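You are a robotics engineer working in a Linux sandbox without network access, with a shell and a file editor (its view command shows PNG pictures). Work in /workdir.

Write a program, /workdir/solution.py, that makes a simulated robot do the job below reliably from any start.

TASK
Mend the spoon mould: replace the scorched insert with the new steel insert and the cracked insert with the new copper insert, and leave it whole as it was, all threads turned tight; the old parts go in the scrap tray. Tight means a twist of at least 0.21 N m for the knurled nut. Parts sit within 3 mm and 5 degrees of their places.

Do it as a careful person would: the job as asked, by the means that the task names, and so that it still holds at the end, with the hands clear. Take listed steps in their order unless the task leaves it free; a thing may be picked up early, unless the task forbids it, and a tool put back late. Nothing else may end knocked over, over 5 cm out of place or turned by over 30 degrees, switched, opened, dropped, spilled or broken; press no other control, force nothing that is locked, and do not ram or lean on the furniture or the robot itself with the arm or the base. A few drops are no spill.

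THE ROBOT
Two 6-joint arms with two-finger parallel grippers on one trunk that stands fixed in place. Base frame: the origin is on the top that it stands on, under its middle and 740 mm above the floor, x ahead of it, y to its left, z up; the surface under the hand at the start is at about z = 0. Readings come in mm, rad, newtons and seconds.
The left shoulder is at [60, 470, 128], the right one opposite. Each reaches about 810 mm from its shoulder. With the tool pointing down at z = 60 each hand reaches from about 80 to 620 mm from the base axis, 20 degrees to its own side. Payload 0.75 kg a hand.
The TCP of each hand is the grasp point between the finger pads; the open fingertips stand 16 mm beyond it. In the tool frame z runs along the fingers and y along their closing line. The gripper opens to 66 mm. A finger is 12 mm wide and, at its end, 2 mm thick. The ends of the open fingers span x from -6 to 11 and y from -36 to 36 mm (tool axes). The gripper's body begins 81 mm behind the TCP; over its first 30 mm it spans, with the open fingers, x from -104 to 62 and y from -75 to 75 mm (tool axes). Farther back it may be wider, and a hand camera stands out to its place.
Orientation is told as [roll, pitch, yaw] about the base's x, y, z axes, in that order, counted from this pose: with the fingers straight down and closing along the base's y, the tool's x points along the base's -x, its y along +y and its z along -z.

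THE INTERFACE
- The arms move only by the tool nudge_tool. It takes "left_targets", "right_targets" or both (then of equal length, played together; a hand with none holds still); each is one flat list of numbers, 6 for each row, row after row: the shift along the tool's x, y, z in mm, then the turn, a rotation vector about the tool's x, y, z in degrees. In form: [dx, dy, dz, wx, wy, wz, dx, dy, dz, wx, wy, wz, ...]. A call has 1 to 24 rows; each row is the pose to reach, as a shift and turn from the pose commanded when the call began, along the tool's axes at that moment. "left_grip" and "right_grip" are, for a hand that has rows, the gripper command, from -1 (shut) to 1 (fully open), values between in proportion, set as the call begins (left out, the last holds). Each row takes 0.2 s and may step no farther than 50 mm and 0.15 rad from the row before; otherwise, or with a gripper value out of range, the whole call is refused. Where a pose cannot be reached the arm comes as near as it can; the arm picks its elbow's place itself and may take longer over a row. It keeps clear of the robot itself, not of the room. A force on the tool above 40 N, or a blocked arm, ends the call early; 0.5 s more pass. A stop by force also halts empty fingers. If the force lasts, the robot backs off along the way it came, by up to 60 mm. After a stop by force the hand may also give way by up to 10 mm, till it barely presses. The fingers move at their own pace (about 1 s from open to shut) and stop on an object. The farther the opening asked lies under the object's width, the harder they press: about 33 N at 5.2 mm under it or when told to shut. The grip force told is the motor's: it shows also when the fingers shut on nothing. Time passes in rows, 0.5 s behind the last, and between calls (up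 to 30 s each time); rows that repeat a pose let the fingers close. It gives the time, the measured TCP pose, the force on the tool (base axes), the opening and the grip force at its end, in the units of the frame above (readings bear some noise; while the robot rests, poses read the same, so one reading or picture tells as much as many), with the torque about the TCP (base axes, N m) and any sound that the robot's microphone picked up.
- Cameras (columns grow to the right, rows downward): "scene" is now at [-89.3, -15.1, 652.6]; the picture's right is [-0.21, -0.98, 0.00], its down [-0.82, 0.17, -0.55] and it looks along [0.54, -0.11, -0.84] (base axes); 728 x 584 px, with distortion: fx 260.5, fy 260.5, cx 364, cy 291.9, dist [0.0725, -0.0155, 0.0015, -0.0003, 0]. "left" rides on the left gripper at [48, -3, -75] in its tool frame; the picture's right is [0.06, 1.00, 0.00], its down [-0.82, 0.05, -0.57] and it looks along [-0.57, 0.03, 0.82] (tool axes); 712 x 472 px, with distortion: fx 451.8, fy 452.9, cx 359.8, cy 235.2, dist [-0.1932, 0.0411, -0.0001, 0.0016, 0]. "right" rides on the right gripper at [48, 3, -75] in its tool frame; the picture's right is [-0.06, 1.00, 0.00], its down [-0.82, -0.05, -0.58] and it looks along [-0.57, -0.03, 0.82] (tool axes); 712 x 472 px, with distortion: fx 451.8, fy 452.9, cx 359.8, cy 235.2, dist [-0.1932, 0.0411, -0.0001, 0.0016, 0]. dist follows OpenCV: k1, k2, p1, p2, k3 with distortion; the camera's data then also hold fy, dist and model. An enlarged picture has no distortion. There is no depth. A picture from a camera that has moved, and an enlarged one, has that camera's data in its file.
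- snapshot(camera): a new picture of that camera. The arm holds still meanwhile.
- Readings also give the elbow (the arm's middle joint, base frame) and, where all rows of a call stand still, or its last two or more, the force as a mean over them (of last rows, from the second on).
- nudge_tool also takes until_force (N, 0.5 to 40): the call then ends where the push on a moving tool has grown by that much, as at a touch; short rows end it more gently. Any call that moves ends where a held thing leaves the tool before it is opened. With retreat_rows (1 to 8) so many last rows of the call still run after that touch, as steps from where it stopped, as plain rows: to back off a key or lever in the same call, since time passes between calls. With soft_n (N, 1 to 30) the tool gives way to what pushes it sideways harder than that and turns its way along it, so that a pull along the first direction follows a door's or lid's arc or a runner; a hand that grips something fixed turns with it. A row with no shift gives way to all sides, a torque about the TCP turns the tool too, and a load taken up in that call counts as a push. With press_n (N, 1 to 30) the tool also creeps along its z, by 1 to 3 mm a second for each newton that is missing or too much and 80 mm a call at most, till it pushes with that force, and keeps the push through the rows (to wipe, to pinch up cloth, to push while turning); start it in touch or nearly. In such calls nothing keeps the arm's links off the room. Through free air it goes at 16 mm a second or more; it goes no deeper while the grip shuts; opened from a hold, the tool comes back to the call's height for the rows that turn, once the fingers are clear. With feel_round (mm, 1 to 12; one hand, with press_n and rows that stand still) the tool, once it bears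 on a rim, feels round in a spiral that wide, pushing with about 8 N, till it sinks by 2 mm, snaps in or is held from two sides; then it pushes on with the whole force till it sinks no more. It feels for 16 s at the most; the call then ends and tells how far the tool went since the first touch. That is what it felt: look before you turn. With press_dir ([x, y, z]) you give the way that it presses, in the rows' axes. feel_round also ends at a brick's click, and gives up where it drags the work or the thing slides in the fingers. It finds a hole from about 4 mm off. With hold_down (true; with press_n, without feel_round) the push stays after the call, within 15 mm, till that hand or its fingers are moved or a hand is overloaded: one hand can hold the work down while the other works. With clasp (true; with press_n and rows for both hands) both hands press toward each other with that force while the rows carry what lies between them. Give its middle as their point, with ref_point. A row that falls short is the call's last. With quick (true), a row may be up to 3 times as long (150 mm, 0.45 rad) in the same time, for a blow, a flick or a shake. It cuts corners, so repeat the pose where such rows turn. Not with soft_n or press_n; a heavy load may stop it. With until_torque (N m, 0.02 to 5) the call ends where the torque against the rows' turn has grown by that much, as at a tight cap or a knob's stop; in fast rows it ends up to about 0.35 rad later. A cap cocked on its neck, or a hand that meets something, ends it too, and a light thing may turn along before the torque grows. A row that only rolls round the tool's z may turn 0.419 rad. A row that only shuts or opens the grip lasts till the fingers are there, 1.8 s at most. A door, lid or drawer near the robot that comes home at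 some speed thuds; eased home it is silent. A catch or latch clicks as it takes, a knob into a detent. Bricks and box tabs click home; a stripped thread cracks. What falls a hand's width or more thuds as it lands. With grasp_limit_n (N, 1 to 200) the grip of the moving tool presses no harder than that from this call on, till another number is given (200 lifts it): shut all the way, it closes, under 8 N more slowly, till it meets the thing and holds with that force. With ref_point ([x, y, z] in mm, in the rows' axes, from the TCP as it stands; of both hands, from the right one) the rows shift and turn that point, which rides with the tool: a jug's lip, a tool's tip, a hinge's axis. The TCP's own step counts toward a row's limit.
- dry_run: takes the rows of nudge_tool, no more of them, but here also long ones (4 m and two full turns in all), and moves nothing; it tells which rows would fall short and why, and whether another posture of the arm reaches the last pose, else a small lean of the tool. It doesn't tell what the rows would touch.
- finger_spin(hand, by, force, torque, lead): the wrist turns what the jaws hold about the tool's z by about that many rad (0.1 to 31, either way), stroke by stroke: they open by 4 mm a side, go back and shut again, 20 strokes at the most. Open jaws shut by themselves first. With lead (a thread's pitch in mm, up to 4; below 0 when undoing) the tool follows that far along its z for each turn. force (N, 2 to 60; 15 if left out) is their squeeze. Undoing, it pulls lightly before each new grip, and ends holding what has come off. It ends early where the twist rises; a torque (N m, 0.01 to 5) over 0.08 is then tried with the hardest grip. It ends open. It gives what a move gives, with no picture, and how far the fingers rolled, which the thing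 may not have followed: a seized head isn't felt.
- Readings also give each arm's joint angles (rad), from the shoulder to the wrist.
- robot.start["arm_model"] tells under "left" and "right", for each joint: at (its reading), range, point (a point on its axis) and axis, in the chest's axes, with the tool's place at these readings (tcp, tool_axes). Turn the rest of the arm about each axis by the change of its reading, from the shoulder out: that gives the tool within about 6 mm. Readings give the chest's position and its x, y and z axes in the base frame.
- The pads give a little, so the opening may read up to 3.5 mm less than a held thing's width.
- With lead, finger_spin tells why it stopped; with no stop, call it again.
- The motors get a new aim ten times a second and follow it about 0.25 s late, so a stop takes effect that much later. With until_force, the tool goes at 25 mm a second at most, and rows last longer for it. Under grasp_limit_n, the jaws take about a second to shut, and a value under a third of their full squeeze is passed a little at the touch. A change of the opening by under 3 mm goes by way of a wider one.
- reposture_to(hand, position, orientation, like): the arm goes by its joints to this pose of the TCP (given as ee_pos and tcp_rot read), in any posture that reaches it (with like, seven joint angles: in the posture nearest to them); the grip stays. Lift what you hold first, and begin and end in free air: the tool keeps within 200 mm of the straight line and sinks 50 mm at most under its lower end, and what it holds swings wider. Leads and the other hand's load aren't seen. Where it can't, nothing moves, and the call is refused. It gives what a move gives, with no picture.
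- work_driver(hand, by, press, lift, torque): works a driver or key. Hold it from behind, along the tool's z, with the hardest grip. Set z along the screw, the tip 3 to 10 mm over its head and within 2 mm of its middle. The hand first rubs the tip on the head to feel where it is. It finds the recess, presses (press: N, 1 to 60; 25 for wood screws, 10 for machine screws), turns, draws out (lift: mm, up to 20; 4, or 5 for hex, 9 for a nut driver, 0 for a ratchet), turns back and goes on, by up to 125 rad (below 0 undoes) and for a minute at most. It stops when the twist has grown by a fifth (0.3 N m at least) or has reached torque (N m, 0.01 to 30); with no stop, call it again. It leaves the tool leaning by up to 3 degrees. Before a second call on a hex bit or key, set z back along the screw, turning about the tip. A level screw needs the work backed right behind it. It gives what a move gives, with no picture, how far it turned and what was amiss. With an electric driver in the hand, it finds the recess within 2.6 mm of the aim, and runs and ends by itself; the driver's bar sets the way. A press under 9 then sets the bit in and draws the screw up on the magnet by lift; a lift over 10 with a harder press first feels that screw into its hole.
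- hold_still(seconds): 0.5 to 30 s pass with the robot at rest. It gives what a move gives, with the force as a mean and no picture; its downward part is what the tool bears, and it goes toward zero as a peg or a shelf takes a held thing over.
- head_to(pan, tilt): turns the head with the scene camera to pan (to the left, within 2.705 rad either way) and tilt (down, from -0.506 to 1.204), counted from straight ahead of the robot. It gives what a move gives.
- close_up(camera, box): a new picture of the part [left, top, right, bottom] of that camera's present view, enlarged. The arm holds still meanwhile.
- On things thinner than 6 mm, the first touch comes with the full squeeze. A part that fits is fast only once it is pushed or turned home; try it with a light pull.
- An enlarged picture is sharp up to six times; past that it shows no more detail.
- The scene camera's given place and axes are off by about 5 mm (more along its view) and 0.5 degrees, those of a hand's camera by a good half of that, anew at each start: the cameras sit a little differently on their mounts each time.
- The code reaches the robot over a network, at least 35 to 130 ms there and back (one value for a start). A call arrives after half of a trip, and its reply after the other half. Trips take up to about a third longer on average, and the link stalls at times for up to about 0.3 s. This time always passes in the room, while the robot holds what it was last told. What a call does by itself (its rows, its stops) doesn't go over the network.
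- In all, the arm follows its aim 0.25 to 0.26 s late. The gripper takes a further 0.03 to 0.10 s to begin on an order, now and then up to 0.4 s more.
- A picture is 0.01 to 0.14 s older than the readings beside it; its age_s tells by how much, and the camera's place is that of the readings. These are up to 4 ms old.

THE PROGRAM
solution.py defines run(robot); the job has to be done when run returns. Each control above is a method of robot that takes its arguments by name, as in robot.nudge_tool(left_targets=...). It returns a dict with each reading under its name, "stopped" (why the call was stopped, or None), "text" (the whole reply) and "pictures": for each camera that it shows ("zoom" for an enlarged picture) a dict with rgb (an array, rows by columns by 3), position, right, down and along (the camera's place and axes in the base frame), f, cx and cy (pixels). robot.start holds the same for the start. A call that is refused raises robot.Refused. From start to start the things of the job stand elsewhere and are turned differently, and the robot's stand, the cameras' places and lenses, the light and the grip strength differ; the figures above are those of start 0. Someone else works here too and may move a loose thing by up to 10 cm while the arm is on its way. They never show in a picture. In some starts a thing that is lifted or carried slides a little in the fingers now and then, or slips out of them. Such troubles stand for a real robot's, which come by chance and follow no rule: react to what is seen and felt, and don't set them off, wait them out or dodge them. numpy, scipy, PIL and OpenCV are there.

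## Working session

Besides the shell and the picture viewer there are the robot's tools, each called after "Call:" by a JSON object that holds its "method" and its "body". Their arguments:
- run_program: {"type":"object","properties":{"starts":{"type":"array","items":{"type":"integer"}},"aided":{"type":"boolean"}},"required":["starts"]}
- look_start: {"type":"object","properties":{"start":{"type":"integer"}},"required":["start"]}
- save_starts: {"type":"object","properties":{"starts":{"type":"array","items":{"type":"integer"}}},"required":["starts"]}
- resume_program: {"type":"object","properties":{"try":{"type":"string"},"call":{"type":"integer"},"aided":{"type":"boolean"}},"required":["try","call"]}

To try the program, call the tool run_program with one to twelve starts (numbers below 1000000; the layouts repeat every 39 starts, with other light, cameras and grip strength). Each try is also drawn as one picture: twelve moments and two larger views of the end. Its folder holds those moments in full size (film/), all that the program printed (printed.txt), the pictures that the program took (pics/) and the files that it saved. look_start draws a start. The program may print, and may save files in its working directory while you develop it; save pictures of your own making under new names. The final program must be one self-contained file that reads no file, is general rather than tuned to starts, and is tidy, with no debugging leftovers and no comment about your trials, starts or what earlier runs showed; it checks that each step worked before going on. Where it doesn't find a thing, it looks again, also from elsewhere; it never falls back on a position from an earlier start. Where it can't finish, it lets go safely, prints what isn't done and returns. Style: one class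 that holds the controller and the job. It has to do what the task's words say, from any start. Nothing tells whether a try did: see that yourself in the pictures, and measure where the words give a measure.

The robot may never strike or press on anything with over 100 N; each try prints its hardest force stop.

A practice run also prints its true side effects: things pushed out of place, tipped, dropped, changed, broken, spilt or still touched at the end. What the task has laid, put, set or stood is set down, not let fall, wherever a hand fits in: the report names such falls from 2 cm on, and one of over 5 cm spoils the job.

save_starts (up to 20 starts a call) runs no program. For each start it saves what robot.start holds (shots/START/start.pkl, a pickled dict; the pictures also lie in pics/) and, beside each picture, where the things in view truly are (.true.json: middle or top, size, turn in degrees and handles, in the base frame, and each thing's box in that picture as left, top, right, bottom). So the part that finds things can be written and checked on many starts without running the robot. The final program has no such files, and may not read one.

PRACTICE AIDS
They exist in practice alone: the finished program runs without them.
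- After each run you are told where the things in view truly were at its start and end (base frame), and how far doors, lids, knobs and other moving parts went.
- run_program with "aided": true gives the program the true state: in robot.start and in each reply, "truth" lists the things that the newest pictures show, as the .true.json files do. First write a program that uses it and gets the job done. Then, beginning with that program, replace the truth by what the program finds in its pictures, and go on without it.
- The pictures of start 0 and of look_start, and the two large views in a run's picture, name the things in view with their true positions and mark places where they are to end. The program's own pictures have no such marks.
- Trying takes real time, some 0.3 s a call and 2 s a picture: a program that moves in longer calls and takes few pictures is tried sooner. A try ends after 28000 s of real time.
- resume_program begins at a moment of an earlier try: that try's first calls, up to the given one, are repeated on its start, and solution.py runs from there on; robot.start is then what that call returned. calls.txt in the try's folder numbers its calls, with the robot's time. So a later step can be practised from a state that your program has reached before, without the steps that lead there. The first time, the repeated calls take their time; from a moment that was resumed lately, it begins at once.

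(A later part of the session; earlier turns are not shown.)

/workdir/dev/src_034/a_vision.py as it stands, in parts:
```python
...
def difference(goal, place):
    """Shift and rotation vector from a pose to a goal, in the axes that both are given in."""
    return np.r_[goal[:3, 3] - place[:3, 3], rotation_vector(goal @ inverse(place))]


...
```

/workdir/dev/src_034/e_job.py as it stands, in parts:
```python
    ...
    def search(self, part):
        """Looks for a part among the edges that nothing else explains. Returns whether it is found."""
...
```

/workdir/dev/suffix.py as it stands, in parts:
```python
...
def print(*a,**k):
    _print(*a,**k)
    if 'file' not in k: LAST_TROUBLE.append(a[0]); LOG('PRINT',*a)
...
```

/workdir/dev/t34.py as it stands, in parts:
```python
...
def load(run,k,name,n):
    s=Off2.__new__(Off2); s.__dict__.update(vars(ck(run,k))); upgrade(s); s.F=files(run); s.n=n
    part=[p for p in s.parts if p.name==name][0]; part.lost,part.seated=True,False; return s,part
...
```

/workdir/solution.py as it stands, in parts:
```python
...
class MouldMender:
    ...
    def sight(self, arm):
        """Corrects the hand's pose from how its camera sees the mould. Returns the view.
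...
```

```bash
cd /workdir && for r in $(ls runs | grep -E '^0(2[3-9]|3[0-4])_'); do echo "$r: $(grep -c '^While' runs/$r/printed.txt) troubles; $(grep -E 'mended|Not done' runs/$r/printed.txt | cut -c1-80)"; done; echo; cat runs/03[0-4]_*/printed.txt | grep '^While' | sed 's/^While [^:]*: //' | sort | uniq -c | sort -rn | head -40
```

```text
023_start0: 0 troubles; The mould is mended.
023_start1: 1 troubles; The mould is mended.
023_start10: 0 troubles; The mould is mended.
023_start17: 5 troubles; Not done: fitting the copper insert, fitting the retainer frame, fitting the spr
023_start19: 2 troubles; The mould is mended.
023_start2: 0 troubles; The mould is mended.
023_start3: 1 troubles; The mould is mended.
023_start4: 5 troubles; Not done: fitting the retainer frame, fitting the sprue plate, fitting the left 
023_start5: 1 troubles; The mould is mended.
023_start7: 1 troubles; The mould is mended.
023_start8: 7 troubles; Not done: tightening the right nut, the last check
023_start9: 2 troubles; The mould is mended.
024_start0: 0 troubles; 
025_start11: 0 troubles; The mould is mended.
025_start12: 1 troubles; The mould is mended.
025_start13: 6 troubles; 
025_start14: 0 troubles; The mould is mended.
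025_start15: 8 troubles; 
025_start16: 3 troubles; The mould is mended.
025_start17: 0 troubles; The mould is mended.
025_start19: 0 troubles; The mould is mended.
025_start4: 0 troubles; The mould is mended.
025_start6: 0 troubles; The mould is mended.
025_start7: 2 troubles; The mould is mended.
025_start8: 1 troubles; The mould is mended.
026_start0: 0 troubles; 
026_start13: 0 troubles; 
026_start15: 0 troubles; 
026_start2: 0 troubles; 
026_start5: 0 troubles; 
026_start9: 0 troubles; 
027_start1: 0 troubles; 
027_start10: 1 troubles; 
027_start18: 0 troubles; 
027_start3: 0 troubles; 
027_start4: 0 troubles; 
027_start7: 0 troubles; 
028_start2: 0 troubles; 
029_start39: 8 troubles; Not done: fitting the steel insert, scrapping the cracked insert, fitting the co
029_start40: 2 troubles; The mould is mended.
029_start41: 6 troubles; The mould is mended.
029_start42: 4 troubles; The mould is mended.
029_start44: 15 troubles; Not done: fitting the sprue plate, fitting the left nut, fitting the right nut, 
029_start46: 6 troubles; The mould is mended.
029_start48: 5 troubles; The mould is mended.
029_start49: 9 troubles; Not done: fitting the retainer frame, fitting the sprue plate, fitting the left 
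029_start52: 0 troubles; The mould is mended.
029_start54: 7 troubles; The mould is mended.
029_start57: 8 troubles; Not done: taking off the sprue plate, taking off the retainer frame, telling the
029_start58: 4 troubles; The mould is mended.
030_start57: 0 troubles; 
031_start78: 8 troubles; The mould is mended.
031_start82: 6 troubles; Not done: fitting the steel insert, scrapping the cracked insert, fitting the co
031_start83: 7 troubles; The mould is mended.
031_start84: 6 troubles; The mould is mended.
031_start86: 5 troubles; The mould is mended.
031_start88: 0 troubles; The mould is mended.
031_start89: 5 troubles; The mould is mended.
031_start90: 8 troubles; Not done: fitting the copper insert, fitting the retainer frame, fitting the spr
031_start92: 5 troubles; The mould is mended.
031_start94: 4 troubles; The mould is mended.
031_start95: 6 troubles; Not done: fitting the steel insert, scrapping the cracked insert, fitting the co
031_start96: 4 troubles; The mould is mended.
032_start117: 12 troubles; Not done: fitting the retainer frame, fitting the sprue plate, fitting the left 
032_start118: 20 troubles; Not done: scrapping the scorched insert, fitting the steel insert, scrapping the
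032_start119: 4 troubles; The mould is mended.
032_start120: 4 troubles; The mould is mended.
032_start121: 12 troubles; Not done: fitting the retainer frame, fitting the sprue plate, fitting the left 
032_start122: 10 troubles; The mould is mended.
032_start123: 2 troubles; The mould is mended.
032_start124: 11 troubles; Not done: taking off the retainer frame, telling the inserts apart, scrapping th
032_start125: 5 troubles; The mould is mended.
032_start126: 11 troubles; Not done: taking off the right nut, taking off the sprue plate, taking off the r
032_start129: 3 troubles; The mould is mended.
032_start134: 1 troubles; The mould is mended.
033_start117: 5 troubles; The mould is mended.
033_start118: 5 troubles; The mould is mended.
033_start121: 1 troubles; The mould is mended.
033_start122: 10 troubles; The mould is mended.
033_start124: 12 troubles; Not done: scrapping the scorched insert, fitting the steel insert, scrapping the
033_start126: 5 troubles; The mould is mended.
033_start127: 2 troubles; The mould is mended.
033_start128: 2 troubles; The mould is mended.
033_start130: 5 troubles; The mould is mended.
033_start131: 11 troubles; Not done: telling the inserts apart, scrapping the scorched insert, fitting the 
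033_start132: 3 troubles; The mould is mended.
033_start133: 10 troubles; Not done: fitting the steel insert, scrapping the cracked insert, fitting the co
034_start20: 2 troubles; The mould is mended.
034_start21: 0 troubles; The mould is mended.
034_start22: 2 troubles; The mould is mended.
034_start23: 2 troubles; The mould is mended.
034_start24: 0 troubles; The mould is mended.
034_start25: 1 troubles; The mould is mended.
034_start26: 1 troubles; The mould is mended.
034_start27: 0 troubles; The mould is mended.
034_start28: 1 troubles; The mould is mended.
034_start29: 0 troubles; The mould is mended.
034_start30: 2 troubles; The mould is mended.
034_start31: 1 troubles; The mould is mended.

     97 dropped on purpose.
     21 the right hand has met something.
     16 the mould is not where it was.
     14 the right arm did not get where it was sent.
     10 neither insert looks scorched.
      7 the retainer frame can't be set upright.
      7 the fingers did not close on the retainer frame.
      6 the steel insert can't be taken the right way round.
      6 the scorched insert can't be set upright.
      6 the left nut is not where it was.
      5 the steel insert is not where it was.
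      5 the scorched insert is not where it was.
      5 the left hand has met something.
      4 the retainer frame is not where it was.
      3 the right arm was stopped in row 1 (right hand): the held thing left the tool; the commanded pose is now the measured one.
      2 the steel insert does not go into its seat.
      2 the right arm was stopped in row 9 (right hand): the held thing left the tool; the commanded pose is now the measured one.
      2 the fingers did not close on the scorched insert.
      1 the wrist was stopped.
      1 the steel insert met something on its spot.
      1 the steel insert is stuck.
      1 the steel insert does not sit right.
      1 the sprue plate has slipped out.
      1 the sprue plate does not go into its seat.
      1 the scorched insert met something on its spot.
      1 the scorched insert has slipped out.
      1 the right nut is stuck.
      1 the right nut is not where it was.
      1 the right arm was stopped in row 4 (right hand): the held thing left the tool; the commanded pose is now the measured one.
      1 the right arm was stopped in row 24 (right hand): the force on the tool passed its limit at 40 N (the readings are from after the stop); the commanded pose is now the measured one.
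      1 the right arm was stopped in row 16 (right hand): the held thing left the tool; the commanded pose is now the measured one.
      1 the right arm was stopped in row 16 (right hand): the force on the tool passed its limit at 40 N (the readings are from after the stop); the commanded pose is now the measured one.
      1 the right arm was stopped in row 13 (right hand): the held thing left the tool; the commanded pose is now the measured one.
      1 the right arm was stopped in row 12 (right hand): the held thing left the tool; the commanded pose is now the measured one.
      1 the right arm was stopped in row 10 (right hand): the held thing left the tool; the commanded pose is now the measured one.
      1 the retainer frame is not seen in the hand.
      1 the retainer frame does not go into its seat.
      1 the left arm was stopped in row 8 (left hand): the held thing left the tool; the commanded pose is now the measured one.
      1 the left arm was stopped in row 11 (left hand): the held thing left the tool; the commanded pose is now the measured one.
      1 the left arm was stopped in row 10 (left hand): the held thing left the tool; the commanded pose is now the measured one.
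```

```bash
cd /workdir && awk '/===== 8/{p=1} p' runs/035_start30/log.txt | grep -E 'grip|sight|feel|PRINT|observe|PUT|TAKE' | cut -c1-210 | head -90
```

```text
 262   405 p51  TAKE steel insert right proper tilt 1 [-3.  0. 27.] [ 180.    0.    0.]
 264   410 p52  observe steel insert 0.48 [-110.3 -118.2    0.8] [-0.9 -0.1 15. ] TRUE [-110.3 -118.2    0. ] yaw 15 tilt 0
 266   412 p53  observe steel insert 0.62 [-111.3 -117.5    0.3] [-0.5 -0.2 15.1] TRUE [-110.3 -118.2    0. ] yaw 15 tilt 0
 280   425 p53  feel True plan [  5.1  10.2  15.3] got [  3.2   7.6  12.8] F [-13 -12 -13]
 281   425 p54  grip ['0.65'] [-0.6 -0.1 -1.1] [ 0.5 -0.2  0.4] w 33.7 at [-109.9 -118.5   16.5] [ 0.2 -0.4 14.8] TRUE [-109.2 -119.1   16. ] yaw 15 tilt 0
 283   429 p55  grip ['0.75'] [-0.6 -0.  -1.1] [ 0.5 -0.1  0.3] w 33.7 at [-43.   -1.1  57.4] [ 0.3  0.5 -0.2] TRUE [-42.1  -1.4  56. ] yaw 0 tilt 1
 283   429 p55  sight right ['0.75', '0.70'] fix [-0.1 -0.6 -0.1] [ 0.3 -0.1  0.1] held [-42.5  -1.   57.3] [ 0.4  0.8 -0. ] TRUE [-42.1  -1.4  56. ] yaw 0 tilt 1
 286   431 p56  grip ['0.65'] [-0.6 -0.  -1.2] [ 0.5  0.   0.3] w 33.7 at [-43.5   1.   35.5] [ 0.6  0.8 -0.2] TRUE [-43.3   0.5  34. ] yaw 0 tilt 1
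 286   431 p56  sight right ['0.65', '0.71'] fix [-0.3 -1.1 -0.2] [ 0.2  0.  -0.2] held [-42.5   0.8  35.2] [ 0.5  1.  -0.4] TRUE [-43.3   0.5  34. ] yaw 0 tilt 1
 292   437 p56  feel False plan [ -6.  -9. -12. -15.] got [-5.6 -5.6 -8.  -9.8] F [ 2  3  1  5]
 293   437 p57  grip ['0.44', '0.62'] [ 0.9 -0.  -1.6] [ 0.3 -6.1  0.1] w 33.8 at [-44.1   0.1  25.5] [-0.4  5.9  0.1] TRUE [-44.3   0.4  22. ] yaw 0 tilt 6
 298   441 p57  feel True plan [ 4.8  9.6] got [  6.9  10.8] F [-6 -6]
 303   445 p58  grip ['0.62'] [ 0.9 -0.1 -1.6] [ 0.2 -6.3  0.1] w 33.7 at [-44.4  -0.1  36.4] [ 0.2  1.1  0. ] TRUE [-45.3   0.3  36. ] yaw 0 tilt 1
 303   445 p58  sight right ['0.62', '0.71'] fix [-0.1 -0.4  0.4] [ 0.3 -0.1  0.1] held [-44.1  -0.1  36.8] [ 0.3  1.4  0.1] TRUE [-45.3   0.3  36. ] yaw 0 tilt 1
 309   451 p58  feel False plan [ -6.  -9. -12.] got [-4.5 -4.6 -7.1] F [-3  5  3]
 310   451 p59  grip ['0.56'] [ 1.4 -0.1 -1.6] [ 0.1 -9.4  0.1] w 33.8 at [-43.1   0.1  27.4] [-0.2  3.2  0. ] TRUE [-43.3   0.5  25. ] yaw 0 tilt 3
 314   454 p59  feel True plan [ 4.6  9.1] got [ 5.2  9.5] F [-6 -5]
 320   459 p60  grip ['0.57'] [ 1.7 -0.1 -1.6] [  0.1 -10.1  -0. ] w 33.7 at [-44.2   1.   36.1] [ 0.4  1.5  0. ] TRUE [-45.4   1.3  35. ] yaw 0 tilt 1
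 320   459 p60  sight right ['0.57', '0.73'] fix [-0.2 -1.8  0.2] [ 0.9 -0.3 -0.1] held [-42.8   1.1  36.3] [ 0.6  2.4 -0.1] TRUE [-45.4   1.3  35. ] yaw 0 tilt 1
 325   464 p60  feel False plan [ -6.  -9. -12.] got [-4.4 -4.4 -6. ] F [ 1  5  4]
 326   464 p61  grip ['0.63'] [ 1.9 -0.1 -1.7] [  0.2 -12.   -0. ] w 33.7 at [-43.9   0.7  28.7] [ 0.3  2.1  0.3] TRUE [-46.3   0.2  28. ] yaw 0 tilt 1
 330   467 p61  feel True plan [ 3.5  7. ] got [ 4.   6.9] F [-7 -6]
 333   469 p62  grip ['0.63'] [ 2.1 -0.1 -1.9] [  0.  -12.2  -0. ] w 33.7 at [-43.2   0.8  35.6] [-0.   0.9 -0.1] TRUE [-46.4   1.2  35. ] yaw 0 tilt 1
 333   469 p62  sight right ['0.63', '0.76'] fix [ 0.3  0.   0.1] [ 0.1  0.1  0.1] held [-43.3   1.   35.7] [-0.2  1.   0. ] TRUE [-46.4   1.2  35. ] yaw 0 tilt 1
 338   473 p62  feel False plan [ -6.  -9. -12. -15.] got [-6.  -6.  -8.3 -9.3] F [-1  4  1  6]
 339   473 p63  grip ['0.65'] [ 3.1 -0.1 -2.6] [ -0.5 -14.9   0.4] w 33.7 at [-42.2   0.4  27.9] [-0.5  2.2 -0.3] TRUE [-45.3   0.3  24. ] yaw 0 tilt 4
 343   477 p63  feel True plan [ 3.6  7.3] got [ 3.6  6.5] F [-6 -6]
 346   479 p64  grip ['0.64'] [ 3.4 -0.1 -2.6] [ -0.5 -16.1   0.1] w 33.7 at [-45.    0.3  32.9] [ 0.2  1.6  0.3] TRUE [-47.4   1.1  30. ] yaw 1 tilt 2
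 346   479 p64  sight right ['0.64', '0.70'] fix [-0.   0.2  0.3] [-0.2 -0.2  0. ] held [-45.1   0.4  33.2] [ 0.4  1.5  0.3] TRUE [-47.4   1.1  30. ] yaw 1 tilt 2
 353   486 p64  feel False plan [ -6.  -9. -12.] got [-5.3 -5.4 -5.6] F [-1  3  5]
 354   486 p65  grip ['0.69'] [ 3.6 -0.1 -2.2] [ -0.3 -17.8  -0.2] w 33.7 at [-44.2  -0.1  29.2] [ 0.   1.5  0.4] TRUE [-46.3   0.2  28. ] yaw 0 tilt 1
 358   489 p65  feel True plan [ 4.2  8.4] got [  5.4  10.1] F [-6 -6]
 361   491 p66  grip ['0.71'] [ 3.8 -0.2 -1.9] [ -0.1 -19.5  -0.3] w 33.7 at [-43.8   0.6  36.9] [ 0.5  2.7  0.2] TRUE [-46.3   0.2  35. ] yaw 0 tilt 2
 361   491 p66  sight right ['0.71', '0.72'] fix [-0.1  0.3  0.2] [ 0.1 -0.  -0.1] held [-44.1   0.4  37.1] [ 0.5  2.7  0.1] TRUE [-46.3   0.2  35. ] yaw 0 tilt 2
 368   498 p66  feel False plan [ -6.  -9. -12.] got [-4.3 -4.3 -5.6] F [ 0  4  4]
 369   498 p67  grip ['0.76'] [ 4.3 -0.2 -2.1] [ -0.2 -21.   -0.3] w 33.7 at [-42.6  -0.3  29. ] [-0.1  1.7  0.2] TRUE [-44.3   0.4  28. ] yaw 0 tilt 1
 373   501 p67  feel True plan [ 3.   6.1] got [ 3.3  6.3] F [-6 -6]
 375   502 p68  grip ['0.78'] [ 4.4 -0.2 -2.1] [ -0.3 -21.3  -0.4] w 33.7 at [-44.4   1.1  37.6] [ 0.4  1.2  0. ] TRUE [-46.4   1.2  37. ] yaw 0 tilt 1
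 375   502 p68  sight right ['0.78', '0.68'] fix [ 0.2  0.8  0.1] [-0.4 -0.  -0.1] held [-45.    1.3  37.8] [ 0.4  0.7 -0.1] TRUE [-46.4   1.2  37. ] yaw 0 tilt 1
 384   511 p68  feel False plan [ -6.  -9. -12.] got [-5.4 -5.8 -5.9] F [-1  3  8]
 385   511 p69  grip ['0.80'] [ 4.6 -0.2 -2.2] [ -0.4 -21.6  -0.2] w 33.7 at [-43.8   1.8  29.6] [-0.1  0.2  0. ] TRUE [-45.5   2.3  29. ] yaw 0 tilt 0
 389   514 p69  feel True plan [ 3.2  6.3] got [ 3.1  5.9] F [-12 -12]
 392   516 p70  grip ['0.76'] [ 4.6 -0.2 -2.3] [ -0.5 -21.5  -0.2] w 33.7 at [-44.5  -0.6  34.7] [ 0.2  0.6 -0. ] TRUE [-46.2  -0.8  33. ] yaw 0 tilt 1
 392   516 p70  sight right ['0.76', '0.71'] fix [ 0.2  0.7 -0.4] [-0.2  0.1  0. ] held [-45.2  -0.6  34.4] [ 0.1  0.4  0. ] TRUE [-46.2  -0.8  33. ] yaw 0 tilt 1
 402   526 p70  feel False plan [ -6.  -9. -12.] got [-6.1 -6.2 -6.6] F [-2  4  6]
 403   526 p71  grip ['0.77'] [ 4.7 -0.2 -2.5] [ -0.7 -21.6   0.1] w 33.7 at [-43.8  -0.7  28.9] [-0.4  0.  -0. ] TRUE [-45.3   0.3  27. ] yaw 0 tilt 1
 407   529 p71  feel True plan [ 3.  6.] got [ 3.2  7.1] F [-12 -12]
 411   532 p72  grip ['0.78'] [ 4.7 -0.2 -2.5] [ -0.8 -21.7   0. ] w 33.7 at [-43.5   0.9  37.5] [ 0.2  1.2  0. ] TRUE [-44.4   1.4  35. ] yaw 0 tilt 3
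 411   532 p72  sight right ['0.78', '0.72'] fix [-0.2 -0.2  0. ] [ 0.1  0.  -0. ] held [-43.3   0.7  37.5] [ 0.2  1.3  0. ] TRUE [-44.4   1.4  35. ] yaw 0 tilt 3
 416   536 p72  feel True plan [ -6.  -9. -12. -15.] got [ -5.2  -8.3 -11.9 -12.3] F [ 0  0 -1  5]
 417   536 p73  grip ['0.76'] [ 4.7 -0.2 -2.5] [ -0.8 -21.6   0. ] w 33.7 at [-40.8  -0.7  23.1] [-0.6 -0.5 -0.2] TRUE [-42.2  -0.4  22. ] yaw 0 tilt 1
 418   538 p73  feel False plan [-6.4] got [-0.4] F [ 16]
 419   538 p74  grip ['0.71'] [ 4.5 -0.2 -2.5] [ -0.8 -21.1   0.2] w 33.7 at [-40.9  -0.7  22.7] [-0.4 -1.  -0.3] TRUE [-42.2  -0.4  22. ] yaw 0 tilt 0
 424   544 p75  sight right ['0.60'] fix [ 0.9  0.7 -0.1] [-0.8  0.5 -0. ]
 424   544 p75  observe steel insert 0.55 [-41.4  -0.3  28.4] [-1.6  1.7  0.1] TRUE [-42.2  -0.4  22. ] yaw 0 tilt 0
 424   544 p75 PRINT While fitting the steel insert: the steel insert does not sit right.
 440   552 p87  TAKE steel insert right proper tilt 2 [-3.  0. 27.] [ 180.    0.    0.]
 442   561 p88  sight right ['0.66'] fix [-1.1  1.1 -0.3] [-0.2 -0.4 -0.3]
 442   561 p88  observe steel insert 0.56 [-41.4  -0.3  28.5] [-1.8  1.6  0. ] TRUE [-42.2  -0.4  22. ] yaw 0 tilt 0
 444   564 p89  sight right ['0.62'] fix [ 0.4 -0.4  0.1] [ 0.2  0.6  0.2]
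 444   564 p89  observe steel insert 0.55 [-41.3  -0.3  28.4] [-1.5  1.4  0.1] TRUE [-42.2  -0.4  22. ] yaw 0 tilt 0
 458   578 p89  feel True plan [  5.6  11.1  16.7] got [  5.   10.3  16.2] F [-13 -12 -12]
 459   578 p90  grip ['0.30', '0.67'] [-1.2 -0.1  5.3] [ 0.1  0.9  0.3] w 33.7 at [-41.8   0.1  40.8] [ 0.4 -1.   0. ] TRUE [-43.2  -0.5  39. ] yaw 0 tilt 2
 461   579 p91  grip ['0.73'] [-1.2 -0.1  5.3] [ 0.2  0.8  0.3] w 33.7 at [-42.9   0.2  50.4] [ 0.2  0.1 -0.1] TRUE [-43.3   0.5  49. ] yaw 0 tilt 1
 461   579 p91  sight right ['0.73', '0.68'] fix [-0.7 -0.1 -0. ] [ 0.2 -0.5  0.1] held [-42.9  -0.2  50.4] [ 0.7  0.4 -0. ] TRUE [-43.3   0.5  49. ] yaw 0 tilt 1
 464   581 p92  grip ['0.66'] [-1.2 -0.1  5.3] [ 0.2  0.8  0.3] w 33.7 at [-44.    1.1  36.8] [ 0.2  1.1  0. ] TRUE [-44.4   1.4  35. ] yaw 0 tilt 1
 464   581 p92  sight right ['0.66', '0.73'] fix [-0.1 -0.6  0. ] [ 0.1 -0.1  0. ] held [-43.5   1.1  36.8] [ 0.2  1.2  0. ] TRUE [-44.4   1.4  35. ] yaw 0 tilt 1
 472   589 p92  feel False plan [ -6.  -9. -12. -15.] got [-4.3 -5.7 -8.4 -9.1] F [-2  1  0  5]
 473   589 p93  grip ['0.48', '0.64'] [-0.3 -0.2  4.8] [-0.4 -4.7  0.1] w 33.7 at [-44.2  -0.1  26.6] [-0.7  5.4  0.1] TRUE [-44.3   0.4  23. ] yaw 0 tilt 5
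 478   593 p93  feel True plan [ 4.9  9.8] got [  9.5  14.4] F [-4 -6]
 483   597 p94  grip ['0.63'] [-0.3 -0.2  4.7] [-0.6 -5.2  0.1] w 33.7 at [-44.4   0.6  35.8] [ 0.4  1.5 -0.2] TRUE [-45.4   1.3  34. ] yaw 0 tilt 2
 483   597 p94  sight right ['0.63', '0.70'] fix [ 0.  -0.4  0.2] [ 0.3 -0.1  0. ] held [-44.2   0.7  36. ] [ 0.5  1.8 -0.2] TRUE [-45.4   1.3  34. ] yaw 0 tilt 2
 501   614 p94  feel False plan [ -6.  -9. -12. -15.] got [-5.4 -5.5 -9.2 -9.5] F [-1  5  2  5]
 502   614 p95  grip ['0.53', '0.58'] [ 0.4 -0.3  3.7] [-0.4 -9.4 -0.4] w 33.7 at [-43.3  -0.3  26.7] [-0.1  4.6  0.6] TRUE [-44.2  -0.6  22. ] yaw 0 tilt 6
 506   618 p95  feel True plan [ 4.  8.] got [ 2.3  5.9] F [-6 -6]
 508   619 p96  grip ['0.56'] [ 0.4 -0.2  4.4] [ -0.8 -11.   -0. ] w 33.7 at [-44.5  -0.2  35.5] [ 0.2  2.6 -0.2] TRUE [-45.3   0.3  34. ] yaw 0 tilt 2
 508   619 p96  sight right ['0.56', '0.71'] fix [-0.1 -2.5  0.5] [ 1.2 -0.   0.2] held [-42.7  -0.1  36. ] [ 0.1  3.8 -0. ] TRUE [-45.3   0.3  34. ] yaw 0 tilt 2
 514   624 p96  feel False plan [ -6.  -9. -12. -15.] got [-4.4 -7.3 -8.  -9. ] F [ 2  0  5  6]
 515   624 p97  grip ['0.57'] [ 1.4  0.1  3.5] [ -0.8 -12.4   0.2] w 33.7 at [-41.8  -0.1  26.6] [-0.5  1.1 -0. ] TRUE [-46.4   1.2  22. ] yaw 0 tilt 6
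 519   628 p97  feel True plan [  5.1  10.3] got [  6.9  11.4] F [-11 -13]
 525   632 p98  grip ['0.63'] [ 1.3 -0.1  2.8] [ -1.6 -14.4   0.8] w 33.7 at [-46.1   1.4  37.2] [-0.2  3.1 -0.5] TRUE [-49.5   1.8  31. ] yaw 0 tilt 6
 525   632 p98  sight right ['0.63', '0.70'] fix [ 0.2  0.8 -0. ] [-0.2 -0.1 -0.2] held [-46.8   1.5  37.2] [-0.1  2.9 -0.6] TRUE [-49.5   1.8  31. ] yaw 0 tilt 6
 535   642 p98  feel False plan [ -6.  -9. -12. -15.] got [-5.1 -7.5 -7.5 -9.3] F [-4 -1  6  4]
 536   642 p99  grip ['0.71'] [ 1.8 -0.2  2.8] [ -1.6 -17.5   0.7] w 33.8 at [-43.3  -0.6  27. ] [-0.2  3.   0.1] TRUE [-46.3   0.2  22. ] yaw 1 tilt 6
 540   645 p99  feel True plan [ 5.   9.9] got [  6.6  10.5] F [-6 -6]
 543   647 p100  grip ['0.73'] [ 2.1 -0.2  2.8] [ -1.7 -18.5   0.5] w 33.7 at [-45.9   0.7  38.1] [ 0.4  2.4  0.3] TRUE [-49.4   0.8  34. ] yaw 1 tilt 4
 543   647 p100  sight right ['0.73', '0.66'] fix [ 0.1  0.6  0.2] [-0.1 -0.3 -0. ] held [-46.5   0.9  38.3] [ 0.7  2.3  0.3] TRUE [-49.4   0.8  34. ] yaw 1 tilt 4
 548   652 p100  feel False plan [ -6.  -9. -12. -15.] got [-5.5 -5.6 -7.1 -8.2] F [-1  3  6  7]
 549   652 p101  grip ['0.74'] [ 2.4 -0.3  2.9] [ -1.9 -21.9   0.8] w 33.7 at [-44.   -0.3  26.5] [-0.5  2.9 -0. ] TRUE [-46.3   0.2  22. ] yaw 1 tilt 6
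 553   655 p101  feel True plan [ 4.9  9.8] got [ 4.7  8.7] F [-6 -6]
```

```bash
cd /workdir && sed -n 360,450p solution.py; cat dev/lib.py; cat dev/show.py; ls runs/035_start30/pics | sed -n 140,160p
```

```text
    miss = (offset * across).sum(-1)
    distance2 = miss ** 2 + np.maximum(np.abs((offset * along).sum(-1)) - 1, 0) ** 2
    return SimpleNamespace(points=points, pixels=pixels, across=across, miss=miss, seen=seen,
                           distance2=distance2, weight=view.strength[partner] * seen)


def fit(view, pieces, pivot, spread, screens=(), tries=2000):
    """The motion that best lays placed shapes onto the picture's edges, and its score (0 to 1).

    The motion is expected to be of the size of spread: three shifts along, and three turns in
    degrees about, the axes of the pivot. Screens are placed shapes that may hide the pieces.
    """
    to_camera = inverse(view.pose)
    axes = to_camera @ pivot
    spread = np.r_[spread[:3], np.radians(spread[3:])]

    def motions(guesses):
        return axes @ twists(guesses * spread) @ inverse(axes)

    def edges(guess, count, margin):
        motion = view.pose @ motions(guess[None])[0] @ to_camera
        points, steps = visible_edges([(shape, motion @ place) for shape, place in pieces],
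                                      view.pose[:3, 3], screens)
        back = to_camera @ inverse(motion)
        return thin_out(view, moved(back, points), steps @ back[:3, :3].T, count, margin)

    def agreement(pairs, width):
        seen = pairs.seen.sum(1)
        total = (pairs.weight * np.exp(-pairs.distance2 / (2 * width ** 2))).sum(1)
        return total / np.maximum(seen, max(20, 0.7 * np.median(seen)))

    def improve(guesses, points, steps, widths):
        for width in widths:
            pairs = match(view, motions(guesses), points, steps)
            slopes = np.stack([((project(view, pairs.points + 0.01 * axis) - pairs.pixels)
                                * pairs.across).sum(-1) * 100 for axis in axes[:3, :3].T], -1)
            levers = (pairs.points - axes[:3, 3]) @ axes[:3, :3] - (guesses * spread)[:, None, :3]
            jacobian = np.concatenate([slopes, np.cross(levers, slopes)], -1) * spread
            weight = pairs.weight / (width + pairs.distance2 / width) ** 2 * min(1, 80 / len(points))
            weighted = (jacobian * weight[..., None]).transpose(0, 2, 1)
            pull = weighted @ pairs.miss[..., None] - guesses[..., None]
            guesses = guesses + np.linalg.solve(weighted @ jacobian + np.eye(6), pull)[..., 0]
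        scores = agreement(pairs, 1.3)
        best = np.argmax(scores - 0.002 * (guesses ** 2).sum(1))
        return guesses[best], scores[best]

    points, steps = edges(np.zeros(6), 320, 40)
    if len(points) < 20 or not len(view.edges):
        return IDENTITY, 0.0
    guesses = np.random.default_rng(0).normal(size=(tries, 6))
    guesses[0] = 0
    rough = np.concatenate([agreement(match(view, motions(batch), points[::2], steps[::2]), 5)
                            for batch in np.array_split(guesses, 1 + tries // 1000)])
    guesses = guesses[np.r_[0, np.argsort(-rough)[:min(30, tries // 20)]]]
    guess, _ = improve(guesses, points, steps, (6, 5, 4, 3, 3, 2.5, 2, 2, 1.5, 1.5, 1.2, 1.2))
    points, steps = edges(guess, 1200, 40)
    if len(points) < 20:
        return IDENTITY, 0.0
    guess, score = improve(guess[None], points, steps, (2, 1.5, 1.2, 1, 1, 0.8, 0.8, 0.8))
    return view.pose @ motions(guess[None])[0] @ to_camera, score


def refine(view, shape, place, pivot, spreads, screens=(), tries=2000):
    """The fitted pose of one shape and its score; later spreads are tried while the fit is poor."""
    results = []
    for spread in spreads:
        spread = (*spread[:5], 0) if shape is NUT else spread
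        motion, score = fit(view, [(shape, place)], pivot, spread, screens, tries)
        results.append((motion @ place, score))
        if score > 0.55:
            break
    return max(results, key=score_of)


def evidence(view, points, steps):
    """The share of these edges that a picture shows, and that in the direction where it is least."""
    points, steps = moved(inverse(view.pose), points), steps @ view.pose[:3, :3]
    pairs = match(view, IDENTITY[None], *thin_out(view, points, steps, 2000, 0))
    found = (pairs.weight * np.exp(-pairs.distance2 / 3.4))[0]
    weights = (pairs.across[0] @ np.array(circle(1)).T) ** 4 * pairs.seen.T
    return found.sum() / max(20, pairs.seen.sum()), (found @ weights / (weights.sum(0) + 1)).min()


def score_of(result):
    return result[1]


def merit_of(result):
    return result[2]


import sys,pickle,json,glob,time,os
exec(''.join(open(f).read() for f in sorted(glob.glob('/workdir/src/[abc]_*.py'))))
np.set_printoptions(suppress=True,precision=1,linewidth=220)
def loadpic(path):
    d=json.load(open(path.replace('.png','.json')));d['rgb']=cv2.imread(path)[:,:,::-1].copy();return make_view(d)
def pic(run,n): return loadpic(glob.glob(f'/workdir/runs/{run}/pics/{n:03d}_*.png')[0])
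def draw(view,pieces,screens=(),img=None,col=(255,0,255),k=1):
    if img is None: img=cv2.resize(np.ascontiguousarray(view.rgb[:,:,::-1]),None,fx=k,fy=k,interpolation=cv2.INTER_CUBIC)
    P,_=visible_edges(pieces,view.pose[:3,3],screens)
    for u,v in (pixels_of(view,P)+.5)*k-.5:
        if 0<=u<img.shape[1]-1 and 0<=v<img.shape[0]-1: img[int(round(v)),int(round(u))]=col
    return img
def sheet(ims,cols=3,scale=1,out='/workdir/dev/m.png'):
    h=max(i.shape[0] for i in ims);w=max(i.shape[1] for i in ims);S=np.zeros((h*((len(ims)+cols-1)//cols),w*cols,3),np.uint8)
    for n,i in enumerate(ims): S[n//cols*h:n//cols*h+i.shape[0],n%cols*w:n%cols*w+i.shape[1]]=i
    cv2.imwrite(out,cv2.resize(S,None,fx=scale,fy=scale,interpolation=cv2.INTER_AREA) if scale!=1 else S)
def label(img,t): cv2.putText(img,str(t),(5,18),0,.55,(0,0,0),3);cv2.putText(img,str(t),(5,18),0,.55,(0,255,255),1);return img
def truepose(t): return shift(*t['centre'][:2],t['centre'][2]-t['size'][2]/2)@turn('z',t['yaw'])
def err(a,b,sym=360): return np.r_[a[:3,3]-b[:3,3],(yaw_of(a)-yaw_of(b)+sym/2)%sym-sym/2]
def runs(prefix): return sorted((os.path.basename(r) for r in glob.glob(f'/workdir/runs/{prefix}_*')),key=lambda r:int(r.split('start')[1]))
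def assembled(M): return [(BOLSTER,M),(FRAME,M@shift(z=29)),(PLATE,M@shift(z=45)),(NUT,M@shift(102,0,61)),(NUT,M@shift(-102,0,61))]
def files(run): return [f for f in sorted(glob.glob(f'/workdir/runs/{run}/pics/*.png'),key=lambda f:int(os.path.basename(f).split('_')[0])) if not os.path.basename(f).startswith('000_')]
def collected(run):
    d=pickle.load(open(f'/workdir/runs/{run}/log.pkl','rb'));F=files(run)[1:]
    for r,f in zip(d['rec'],F): r['file']=f
    return d['truth'],{r['tag']:r for r in d['rec']}
"""show.py RUN cols scale pic[:k] ...  overlays of the fits made on those pictures"""
exec(open('/workdir/dev/lib.py').read())
run=sys.argv[1]; F=files(run); d=pickle.load(open(f'/workdir/runs/{run}/log.pkl','rb')); ims=[]
if not os.path.exists(f'/workdir/runs/{run}/ck_00_0.pkl'): F=F[1:]
for a in sys.argv[4:]:
    n=int(a); v=loadpic(F[n-1]); img=None; t=''
    fs=[f for f in d['fits'] if f['pic']==n][-3:]
    for f,col in zip(fs,((255,0,255),(0,255,255),(0,0,255))):
        v.pose=f['pose']; img=draw(v,[(globals()[s],f['motion']@p) for s,p in f['pieces']],[(globals()[s],p) for s,p in f['screens']],img,col); t+=' %.2f'%f['score']
    ims.append(label(img if img is not None else v.rgb[:,:,::-1].copy(),a+t))
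sheet(ims,int(sys.argv[2]),float(sys.argv[3]))
411_right.png
417_right.json
417_right.png
427_right.json
427_right.png
434_right.json
434_right.png
446_right.json
446_right.png
454_right.json
454_right.png
460_right.json
460_right.png
462_right.json
462_right.png
467_right.json
467_right.png
473_zoom.json
473_zoom.png
474_zoom.json
474_zoom.png
```

```bash
cd /workdir && for s in 20 21 22 23 24 25 26 27 28 29 30 31; do echo "--$s"; cat runs/034_start$s/printed.txt | cut -c1-170; tail -1 runs/034_start$s/calls.txt | cut -c1-100; done
```

```text
--20
While taking off the retainer frame: the right arm was stopped in row 12 (right hand): the held thing left the tool; the commanded pose is now the measured one.
While fitting the steel insert: the right arm was stopped in row 1 (right hand): the held thing left the tool; the commanded pose is now the measured one.
The mould is mended.
1057 1344.9 s close_up
--21
The mould is mended.
823 1129.4 s close_up
--22
While fitting the retainer frame: the right arm was stopped in row 4 (right hand): the held thing left the tool; the commanded pose is now the measured one.
While fitting the sprue plate: the right arm was stopped in row 9 (right hand): the held thing left the tool; the commanded pose is now the measured one.
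The mould is mended.
922 1309.6 s close_up
--23
While taking off the sprue plate: the right arm was stopped in row 16 (right hand): the held thing left the tool; the commanded pose is now the measured one.
While fitting the right nut: the right nut is not where it was.
The mould is mended.
1178 1566.9 s close_up
--24
The mould is mended.
969 1206.0 s close_up
--25
While fitting the steel insert: the steel insert is not where it was.
The mould is mended.
906 1256.3 s close_up
--26
While fitting the sprue plate: the sprue plate has slipped out.
The mould is mended.
836 1154.4 s close_up
--27
The mould is mended.
839 1130.8 s close_up
--28
While fitting the steel insert: the steel insert is not where it was.
The mould is mended.
896 1226.2 s close_up
--29
The mould is mended.
856 1221.7 s close_up
--30
While fitting the steel insert: the steel insert does not go into its seat.
While fitting the steel insert: the steel insert does not go into its seat.
The mould is mended.
1342 1553.0 s close_up
--31
While fitting the left nut: the left nut is not where it was.
The mould is mended.
948 1237.8 s close_up
```

```bash
cd /workdir && python dev/show.py 035_start30 2 1.0 75 88 && python - <<'E'
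exec(open('/workdir/dev/lib.py').read())
d=pickle.load(open('/workdir/runs/035_start30/log.pkl','rb'))
for n in (75,88,89):
    for f in d['fits']:
        if f['pic']==n: print(n,[p[0] for p in f['pieces']],f['spread'],'%.2f'%f['score'],difference(f['motion']@f['pieces'][0][1],f['pieces'][0][1])[:3])
E
```

```text
75 ['BOLSTER', 'INSERT', 'INSERT'] (2, 2, 2, 1, 1, 1) 0.60 [ 0.1  0.7 -0.3]
75 ['INSERT'] (1, 1, 0.5, 0.5, 0.5, 0.5) 0.44 [-0.  -1.   0.3]
75 ['INSERT'] (2, 2, 6, 4, 4, 2) 0.55 [-0.5 -1.5  6.4]
88 ['BOLSTER', 'INSERT', 'INSERT'] (6, 6, 6, 3, 3, 3) 0.66 [ 0.5 -0.8  0.2]
88 ['INSERT'] (1, 1, 0.5, 0.5, 0.5, 0.5) 0.56 [-0.  -0.1  0.1]
89 ['BOLSTER', 'INSERT', 'INSERT'] (2, 2, 2, 1, 1, 1) 0.62 [ 0.4  0.  -0. ]
89 ['INSERT'] (1, 1, 0.5, 0.5, 0.5, 0.5) 0.55 [ 0.  -0.1 -0.1]
```

View /workdir/dev/m.png

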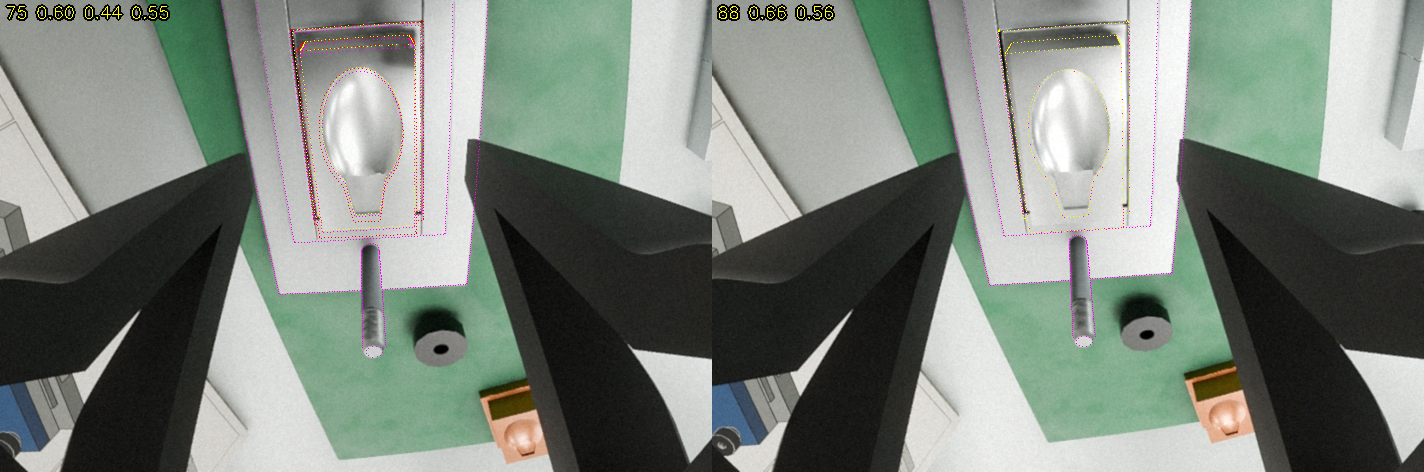

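```bash
cd /workdir && cat > dev/t45.py <<'E'
import re,glob,numpy as np
np.set_printoptions(suppress=True,precision=1,linewidth=200)
rows=[];firsts=[]
for f in sorted(glob.glob('/workdir/runs/0[23][0-9]_*/log.txt')):
    if int(f.split('/')[-2][:3])<25: continue
    L=open(f).read().split('\n'); step=''; n=0
    for i,l in enumerate(L):
        if '=====' in l:
            if n: firsts.append((step,n))
            step=l.split('=====')[1]; n=0
        if 'fitting the steel' in step or 'fitting the copper' in step:
            if ' feel ' in l and 'plan [ -6.  -9.' in l and i+1<len(L) and ' grip ' in L[i+1]:
                n+=1
                m=re.search(r'at \[(.*?)\] \[(.*?)\] TRUE \[(.*?)\] yaw (\S+) tilt (\S+)',L[i+1])
                if not m: continue
                p,r,t=[np.array(x.split(),float) for x in m.groups()[:3]]
                sx=-43 if 'steel' in step else 43
                if np.linalg.norm(t-p)>8: continue
                ends=p[2]-22+36*abs(np.sin(np.radians(r[1])))
                if ends>4:
                    tl=float(m[5]) if m[5]!='None' else 0
                    rows.append((f.split('/')[-2],n,r[1],t[0]-sx-11.5*np.sin(np.radians(tl))*np.sign(r[1]),t[1],p[0]-sx,tl))
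for r in rows: print(r[0],r[1],'pitch %5.1f  true dx %5.1f dy %5.1f  believed dx %5.1f  true tilt %d'%r[2:])
c=np.array([n for s,n in firsts]); print(len(c),np.bincount(c))
E
python dev/t45.py | tail -90
```

```text
025_start11 1 pitch   0.9  true dx  -1.7 dy  -0.7  believed dx  -1.3  true tilt 1
025_start11 2 pitch   0.5  true dx  -1.9 dy   0.2  believed dx  -1.0  true tilt 1
025_start11 3 pitch   1.1  true dx  -1.9 dy   0.2  believed dx  -1.4  true tilt 1
025_start11 1 pitch   1.0  true dx  -0.6 dy   0.4  believed dx   0.3  true tilt 1
025_start12 1 pitch   0.1  true dx  -1.2 dy   0.5  believed dx   0.1  true tilt 1
025_start12 2 pitch   0.9  true dx  -2.3 dy   1.4  believed dx  -1.1  true tilt 1
025_start15 1 pitch   1.3  true dx  -2.1 dy   1.3  believed dx  -0.8  true tilt 1
025_start15 2 pitch   3.3  true dx  -5.0 dy   0.1  believed dx  -2.0  true tilt 6
025_start6 1 pitch   0.2  true dx  -1.0 dy   1.0  believed dx  -0.2  true tilt 0
025_start6 2 pitch   0.1  true dx  -1.0 dy   1.0  believed dx   0.1  true tilt 0
025_start7 1 pitch   0.3  true dx  -1.5 dy   0.8  believed dx   0.3  true tilt 0
029_start41 1 pitch   0.8  true dx  -2.0 dy   0.8  believed dx  -0.5  true tilt 0
029_start41 2 pitch   0.4  true dx  -2.0 dy   0.8  believed dx  -0.4  true tilt 0
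029_start41 1 pitch   0.4  true dx  -1.2 dy   0.3  believed dx   0.3  true tilt 1
029_start44 1 pitch   0.2  true dx  -2.1 dy   0.9  believed dx  -0.8  true tilt 0
029_start58 1 pitch   4.2  true dx  -2.5 dy   1.6  believed dx  -1.2  true tilt 5
029_start58 2 pitch   1.2  true dx  -0.6 dy   0.7  believed dx   0.1  true tilt 1
029_start58 3 pitch   2.1  true dx  -2.0 dy   0.6  believed dx  -0.6  true tilt 3
029_start58 4 pitch   1.5  true dx  -2.3 dy   1.6  believed dx  -0.8  true tilt 4
029_start58 5 pitch   1.6  true dx  -2.2 dy   0.6  believed dx  -0.3  true tilt 4
029_start58 6 pitch   0.6  true dx  -3.1 dy   1.5  believed dx  -1.9  true tilt 3
029_start58 7 pitch   0.6  true dx  -2.0 dy   0.6  believed dx  -0.9  true tilt 3
031_start78 1 pitch   1.3  true dx  -1.5 dy   0.7  believed dx  -0.7  true tilt 0
031_start78 2 pitch   0.4  true dx  -1.9 dy  -0.2  believed dx  -0.5  true tilt 1
031_start84 1 pitch   1.0  true dx  -2.2 dy   1.0  believed dx  -0.6  true tilt 1
031_start84 2 pitch   1.2  true dx  -2.2 dy   1.0  believed dx  -0.6  true tilt 1
031_start94 1 pitch   1.3  true dx  -3.2 dy   1.2  believed dx  -1.6  true tilt 1
031_start94 2 pitch   0.5  true dx  -1.2 dy   0.2  believed dx  -0.1  true tilt 1
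031_start94 3 pitch  -0.1  true dx   0.2 dy   1.2  believed dx   0.7  true tilt 1
031_start94 4 pitch   0.5  true dx  -2.4 dy   1.2  believed dx  -0.4  true tilt 2
031_start94 5 pitch   0.2  true dx  -3.4 dy   1.2  believed dx  -1.6  true tilt 2
031_start96 1 pitch   0.6  true dx  -0.6 dy  -0.8  believed dx  -0.3  true tilt 1
032_start122 1 pitch   1.8  true dx  -1.4 dy  -0.1  believed dx  -0.5  true tilt 1
032_start122 2 pitch   0.5  true dx  -1.2 dy  -0.1  believed dx  -0.1  true tilt 0
032_start125 1 pitch   6.5  true dx  -2.3 dy  -0.1  believed dx  -1.3  true tilt 6
032_start125 1 pitch   0.6  true dx  -2.2 dy  -0.2  believed dx  -1.3  true tilt 1
032_start129 2 pitch   1.6  true dx  -1.4 dy   0.5  believed dx  -1.1  true tilt 2
033_start118 1 pitch   0.2  true dx  -1.7 dy   1.0  believed dx  -0.4  true tilt 0
033_start118 2 pitch   0.9  true dx  -1.6 dy   0.2  believed dx   1.4  true tilt 5
033_start118 3 pitch   1.8  true dx  -1.8 dy   0.0  believed dx  -0.8  true tilt 1
033_start122 1 pitch   6.2  true dx  -3.3 dy   0.9  believed dx  -0.9  true tilt 6
033_start122 2 pitch   0.1  true dx  -0.1 dy   0.8  believed dx   1.0  true tilt 0
035_start30 1 pitch   5.9  true dx  -2.5 dy   0.4  believed dx  -1.1  true tilt 6
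035_start30 2 pitch   3.2  true dx  -0.9 dy   0.5  believed dx  -0.1  true tilt 3
035_start30 3 pitch   2.1  true dx  -3.5 dy   0.2  believed dx  -0.9  true tilt 1
035_start30 4 pitch   2.2  true dx  -3.1 dy   0.3  believed dx   0.8  true tilt 4
035_start30 5 pitch   1.5  true dx  -3.5 dy   0.2  believed dx  -1.2  true tilt 1
035_start30 6 pitch   1.7  true dx  -1.5 dy   0.4  believed dx   0.4  true tilt 1
035_start30 7 pitch   0.2  true dx  -2.5 dy   2.3  believed dx  -0.8  true tilt 0
035_start30 8 pitch   0.0  true dx  -2.3 dy   0.3  believed dx  -0.8  true tilt 1
035_start30 10 pitch   5.4  true dx  -2.3 dy   0.4  believed dx  -1.2  true tilt 5
035_start30 11 pitch   4.6  true dx  -2.4 dy  -0.6  believed dx  -0.3  true tilt 6
035_start30 12 pitch   1.1  true dx  -4.6 dy   1.2  believed dx   1.2  true tilt 6
035_start30 13 pitch   3.0  true dx  -4.5 dy   0.2  believed dx  -0.3  true tilt 6
035_start30 14 pitch   2.9  true dx  -4.5 dy   0.2  believed dx  -1.0  true tilt 6
035_start30 15 pitch   1.9  true dx  -2.5 dy   0.4  believed dx   0.3  true tilt 6
035_start30 16 pitch  -0.4  true dx  -1.0 dy   1.4  believed dx  -0.8  true tilt 2
79 [ 0 61  6  8  2  0  1  0  1]
```

```bash
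cd /workdir && cat > dev/t46.py <<'E'
import re,glob,numpy as np
np.set_printoptions(suppress=True,precision=2,linewidth=200)
R={'steel':[],'copper':[]}
for f in sorted(glob.glob('/workdir/runs/0[23][0-9]_*/log.txt')):
    if int(f.split('/')[-2][:3])<25: continue
    L=open(f).read().split('\n'); step=''; n=0; sight=None
    for i,l in enumerate(L):
        if '=====' in l: step=l.split('=====')[1]; n=0
        k='steel' if 'fitting the steel' in step else 'copper' if 'fitting the copper' in step else None
        if not k: continue
        m=re.search(r'sight .* held \[(.*?)\] \[(.*?)\] TRUE \[(.*?)\] yaw (\S+) tilt (\S+)',l)
        if m: sight=[np.array(x.split(),float) for x in m.groups()[:3]]
        if ' feel ' in l and 'plan [ -6.  -9.' in l and i+1<len(L) and ' grip ' in L[i+1]:
            n+=1
            m=re.search(r'at \[(.*?)\] \[(.*?)\] TRUE \[(.*?)\] yaw (\S+) tilt (\S+)',L[i+1])
            if not m or n>1 or sight is None: continue
            p,r,t=[np.array(x.split(),float) for x in m.groups()[:3]]
            if np.linalg.norm(t-p)>8 or np.linalg.norm(sight[2]-sight[0])>8: continue
            sx=-43 if k=='steel' else 43
            ok=p[2]-22+36*abs(np.sin(np.radians(r[1])))<4
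            R[k].append((*(sight[2]-sight[0]),p[0]-sx,p[1],t[0]-sx,t[1],ok))
for k,v in R.items():
    v=np.array(v); print(k,len(v),'ok',v[:,-1].mean())
    print(' true-believed at sight  mean',v[:,:3].mean(0),'sd',v[:,:3].std(0))
    for ok in (1,0):
        w=v[v[:,-1]==ok]; print('  ok' if ok else '  failed',len(w),'sight err',w[:,:3].mean(0),'believed at end',w[:,3:5].mean(0),w[:,3:5].std(0),'true at end',w[:,5:7].mean(0),w[:,5:7].std(0))
E
python dev/t46.py; sed -n 724,744p solution.py
```

```text
steel 49 ok 0.673469387755102
 true-believed at sight  mean [-0.76  0.14 -1.27] sd [0.63 0.47 0.4 ]
  ok 33 sight err [-0.55  0.18 -1.23] believed at end [ 0.84 -0.23] [0.47 0.36] true at end [-0.19 -0.15] [0.58 0.56]
  failed 16 sight err [-1.2   0.06 -1.34] believed at end [-0.69  0.32] [0.51 0.44] true at end [-1.56  0.57] [0.58 0.65]
copper 31 ok 0.8709677419354839
 true-believed at sight  mean [-0.32 -0.33 -1.42] sd [0.71 0.39 0.48]
  ok 27 sight err [-0.24 -0.37 -1.46] believed at end [ 0.74 -0.33] [0.43 0.28] true at end [ 0.14 -0.56] [0.39 0.41]
  failed 4 sight err [-0.87 -0.07 -1.12] believed at end [-0.38  0.6 ] [0.7  0.37] true at end [-1.32  0.45] [0.66 0.54]


def shoulder_step(arm, angles, rise):
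    """The turn of the shoulder alone that raises the tool by that much."""
    return np.eye(6)[1] * rise / forward(arm, angles)[1][2, 1]


def poised(arm, hand, height):
    """The pose above a hand's pose from which the shoulder alone brings it down there."""
    angles = posture(arm, in_reach(arm, hand))
    return hand_at(arm, angles + shoulder_step(arm, angles, height))


# ---------------------------------------------------------------- the parts and room for them

BOARD_TOP, TRAY_FLOOR = 6, 4
TABLE_VIEWS = [((240, -70, 0), 480), ((270, 130, 0), 300), ((240, -260, 0), 300)]
PITCH, THREAD_LENGTH = 1.25, 7.5
SNUG, TIGHT = 0.3, 0.6
STROKE = PITCH * ROLL_LIMIT / np.pi
AMPLE_ROOM = 25
```

```bash
cd /workdir && cat > dev/t47.py <<'E'
import re,glob,numpy as np,collections
np.set_printoptions(suppress=True,precision=2,linewidth=200)
R=collections.defaultdict(list);N=collections.defaultdict(list)
for f in sorted(glob.glob('/workdir/runs/0[23][0-9]_*/log.txt')):
    if int(f.split('/')[-2][:3])<25: continue
    L=open(f).read().split('\n'); k=None; n=0; sight=None; first=None
    for i,l in enumerate(L):
        if '=====' in l:
            if k and n: N[k].append(n); R[k].append((*first,n)) if first is not None else 0
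            m=re.search(r'fitting the (.*) real',l); k=m[1] if m else None; n=0; sight=first=None
        if not k: continue
        m=re.search(r'sight .* held \[(.*?)\] \[(.*?)\] TRUE \[(.*?)\] yaw (\S+) tilt (\S+)',l)
        if m: sight=[np.array(x.split(),float) for x in m.groups()[:3]]
        if ' feel ' in l and re.search(r'plan \[ ?-6\. +-9\.',l):
            n+=1
            if n==1 and sight is not None and np.linalg.norm(sight[2]-sight[0])<8: first=sight[2]-sight[0]
for k,v in R.items():
    v=np.array(v); print(k,len(v),'entries',np.bincount(N[k]),'err',v[:,:3].mean(0),'sd',v[:,:3].std(0),'| when >1:',v[v[:,3]>1][:,:3].mean(0) if (v[:,3]>1).any() else '')
E
python dev/t47.py
```

```text
steel insert 48 entries [ 0 32  5  8  2  0  1  0  0  1] err [-0.76  0.15 -1.27] sd [0.63 0.48 0.41] | when >1: [-1.24  0.12 -1.36]
copper insert 47 entries [ 0 44  3] err [-0.23 -0.26 -1.53] sd [0.59 0.44 0.5 ] | when >1: [-0.27 -0.03 -1.03]
retainer frame 44 entries [ 0 22 11  3  2  1  3  0  0  0  0  0  0  1  0  0  0  0  0  0  0  0  0  1] err [-0.17  0.63 -2.55] sd [0.49 0.68 0.85] | when >1: [-0.1   0.66 -2.7 ]
sprue plate 43 entries [ 0 22  8  4  2  2  2  0  1  1  0  0  0  0  0  1] err [-0.19  0.29 -2.62] sd [0.51 0.66 0.89] | when >1: [-0.1   0.41 -2.87]
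left nut 43 entries [ 0 20 11  3  3  4  0  1  0  0  1] err [-0.95  0.38 -1.09] sd [0.46 1.13 0.68] | when >1: [-1.02  0.57 -1.37]
right nut 43 entries [ 0 40  3] err [ 0.37  0.29 -0.03] sd [0.41 0.89 0.49] | when >1: [0.37 1.2  0.5 ]
```

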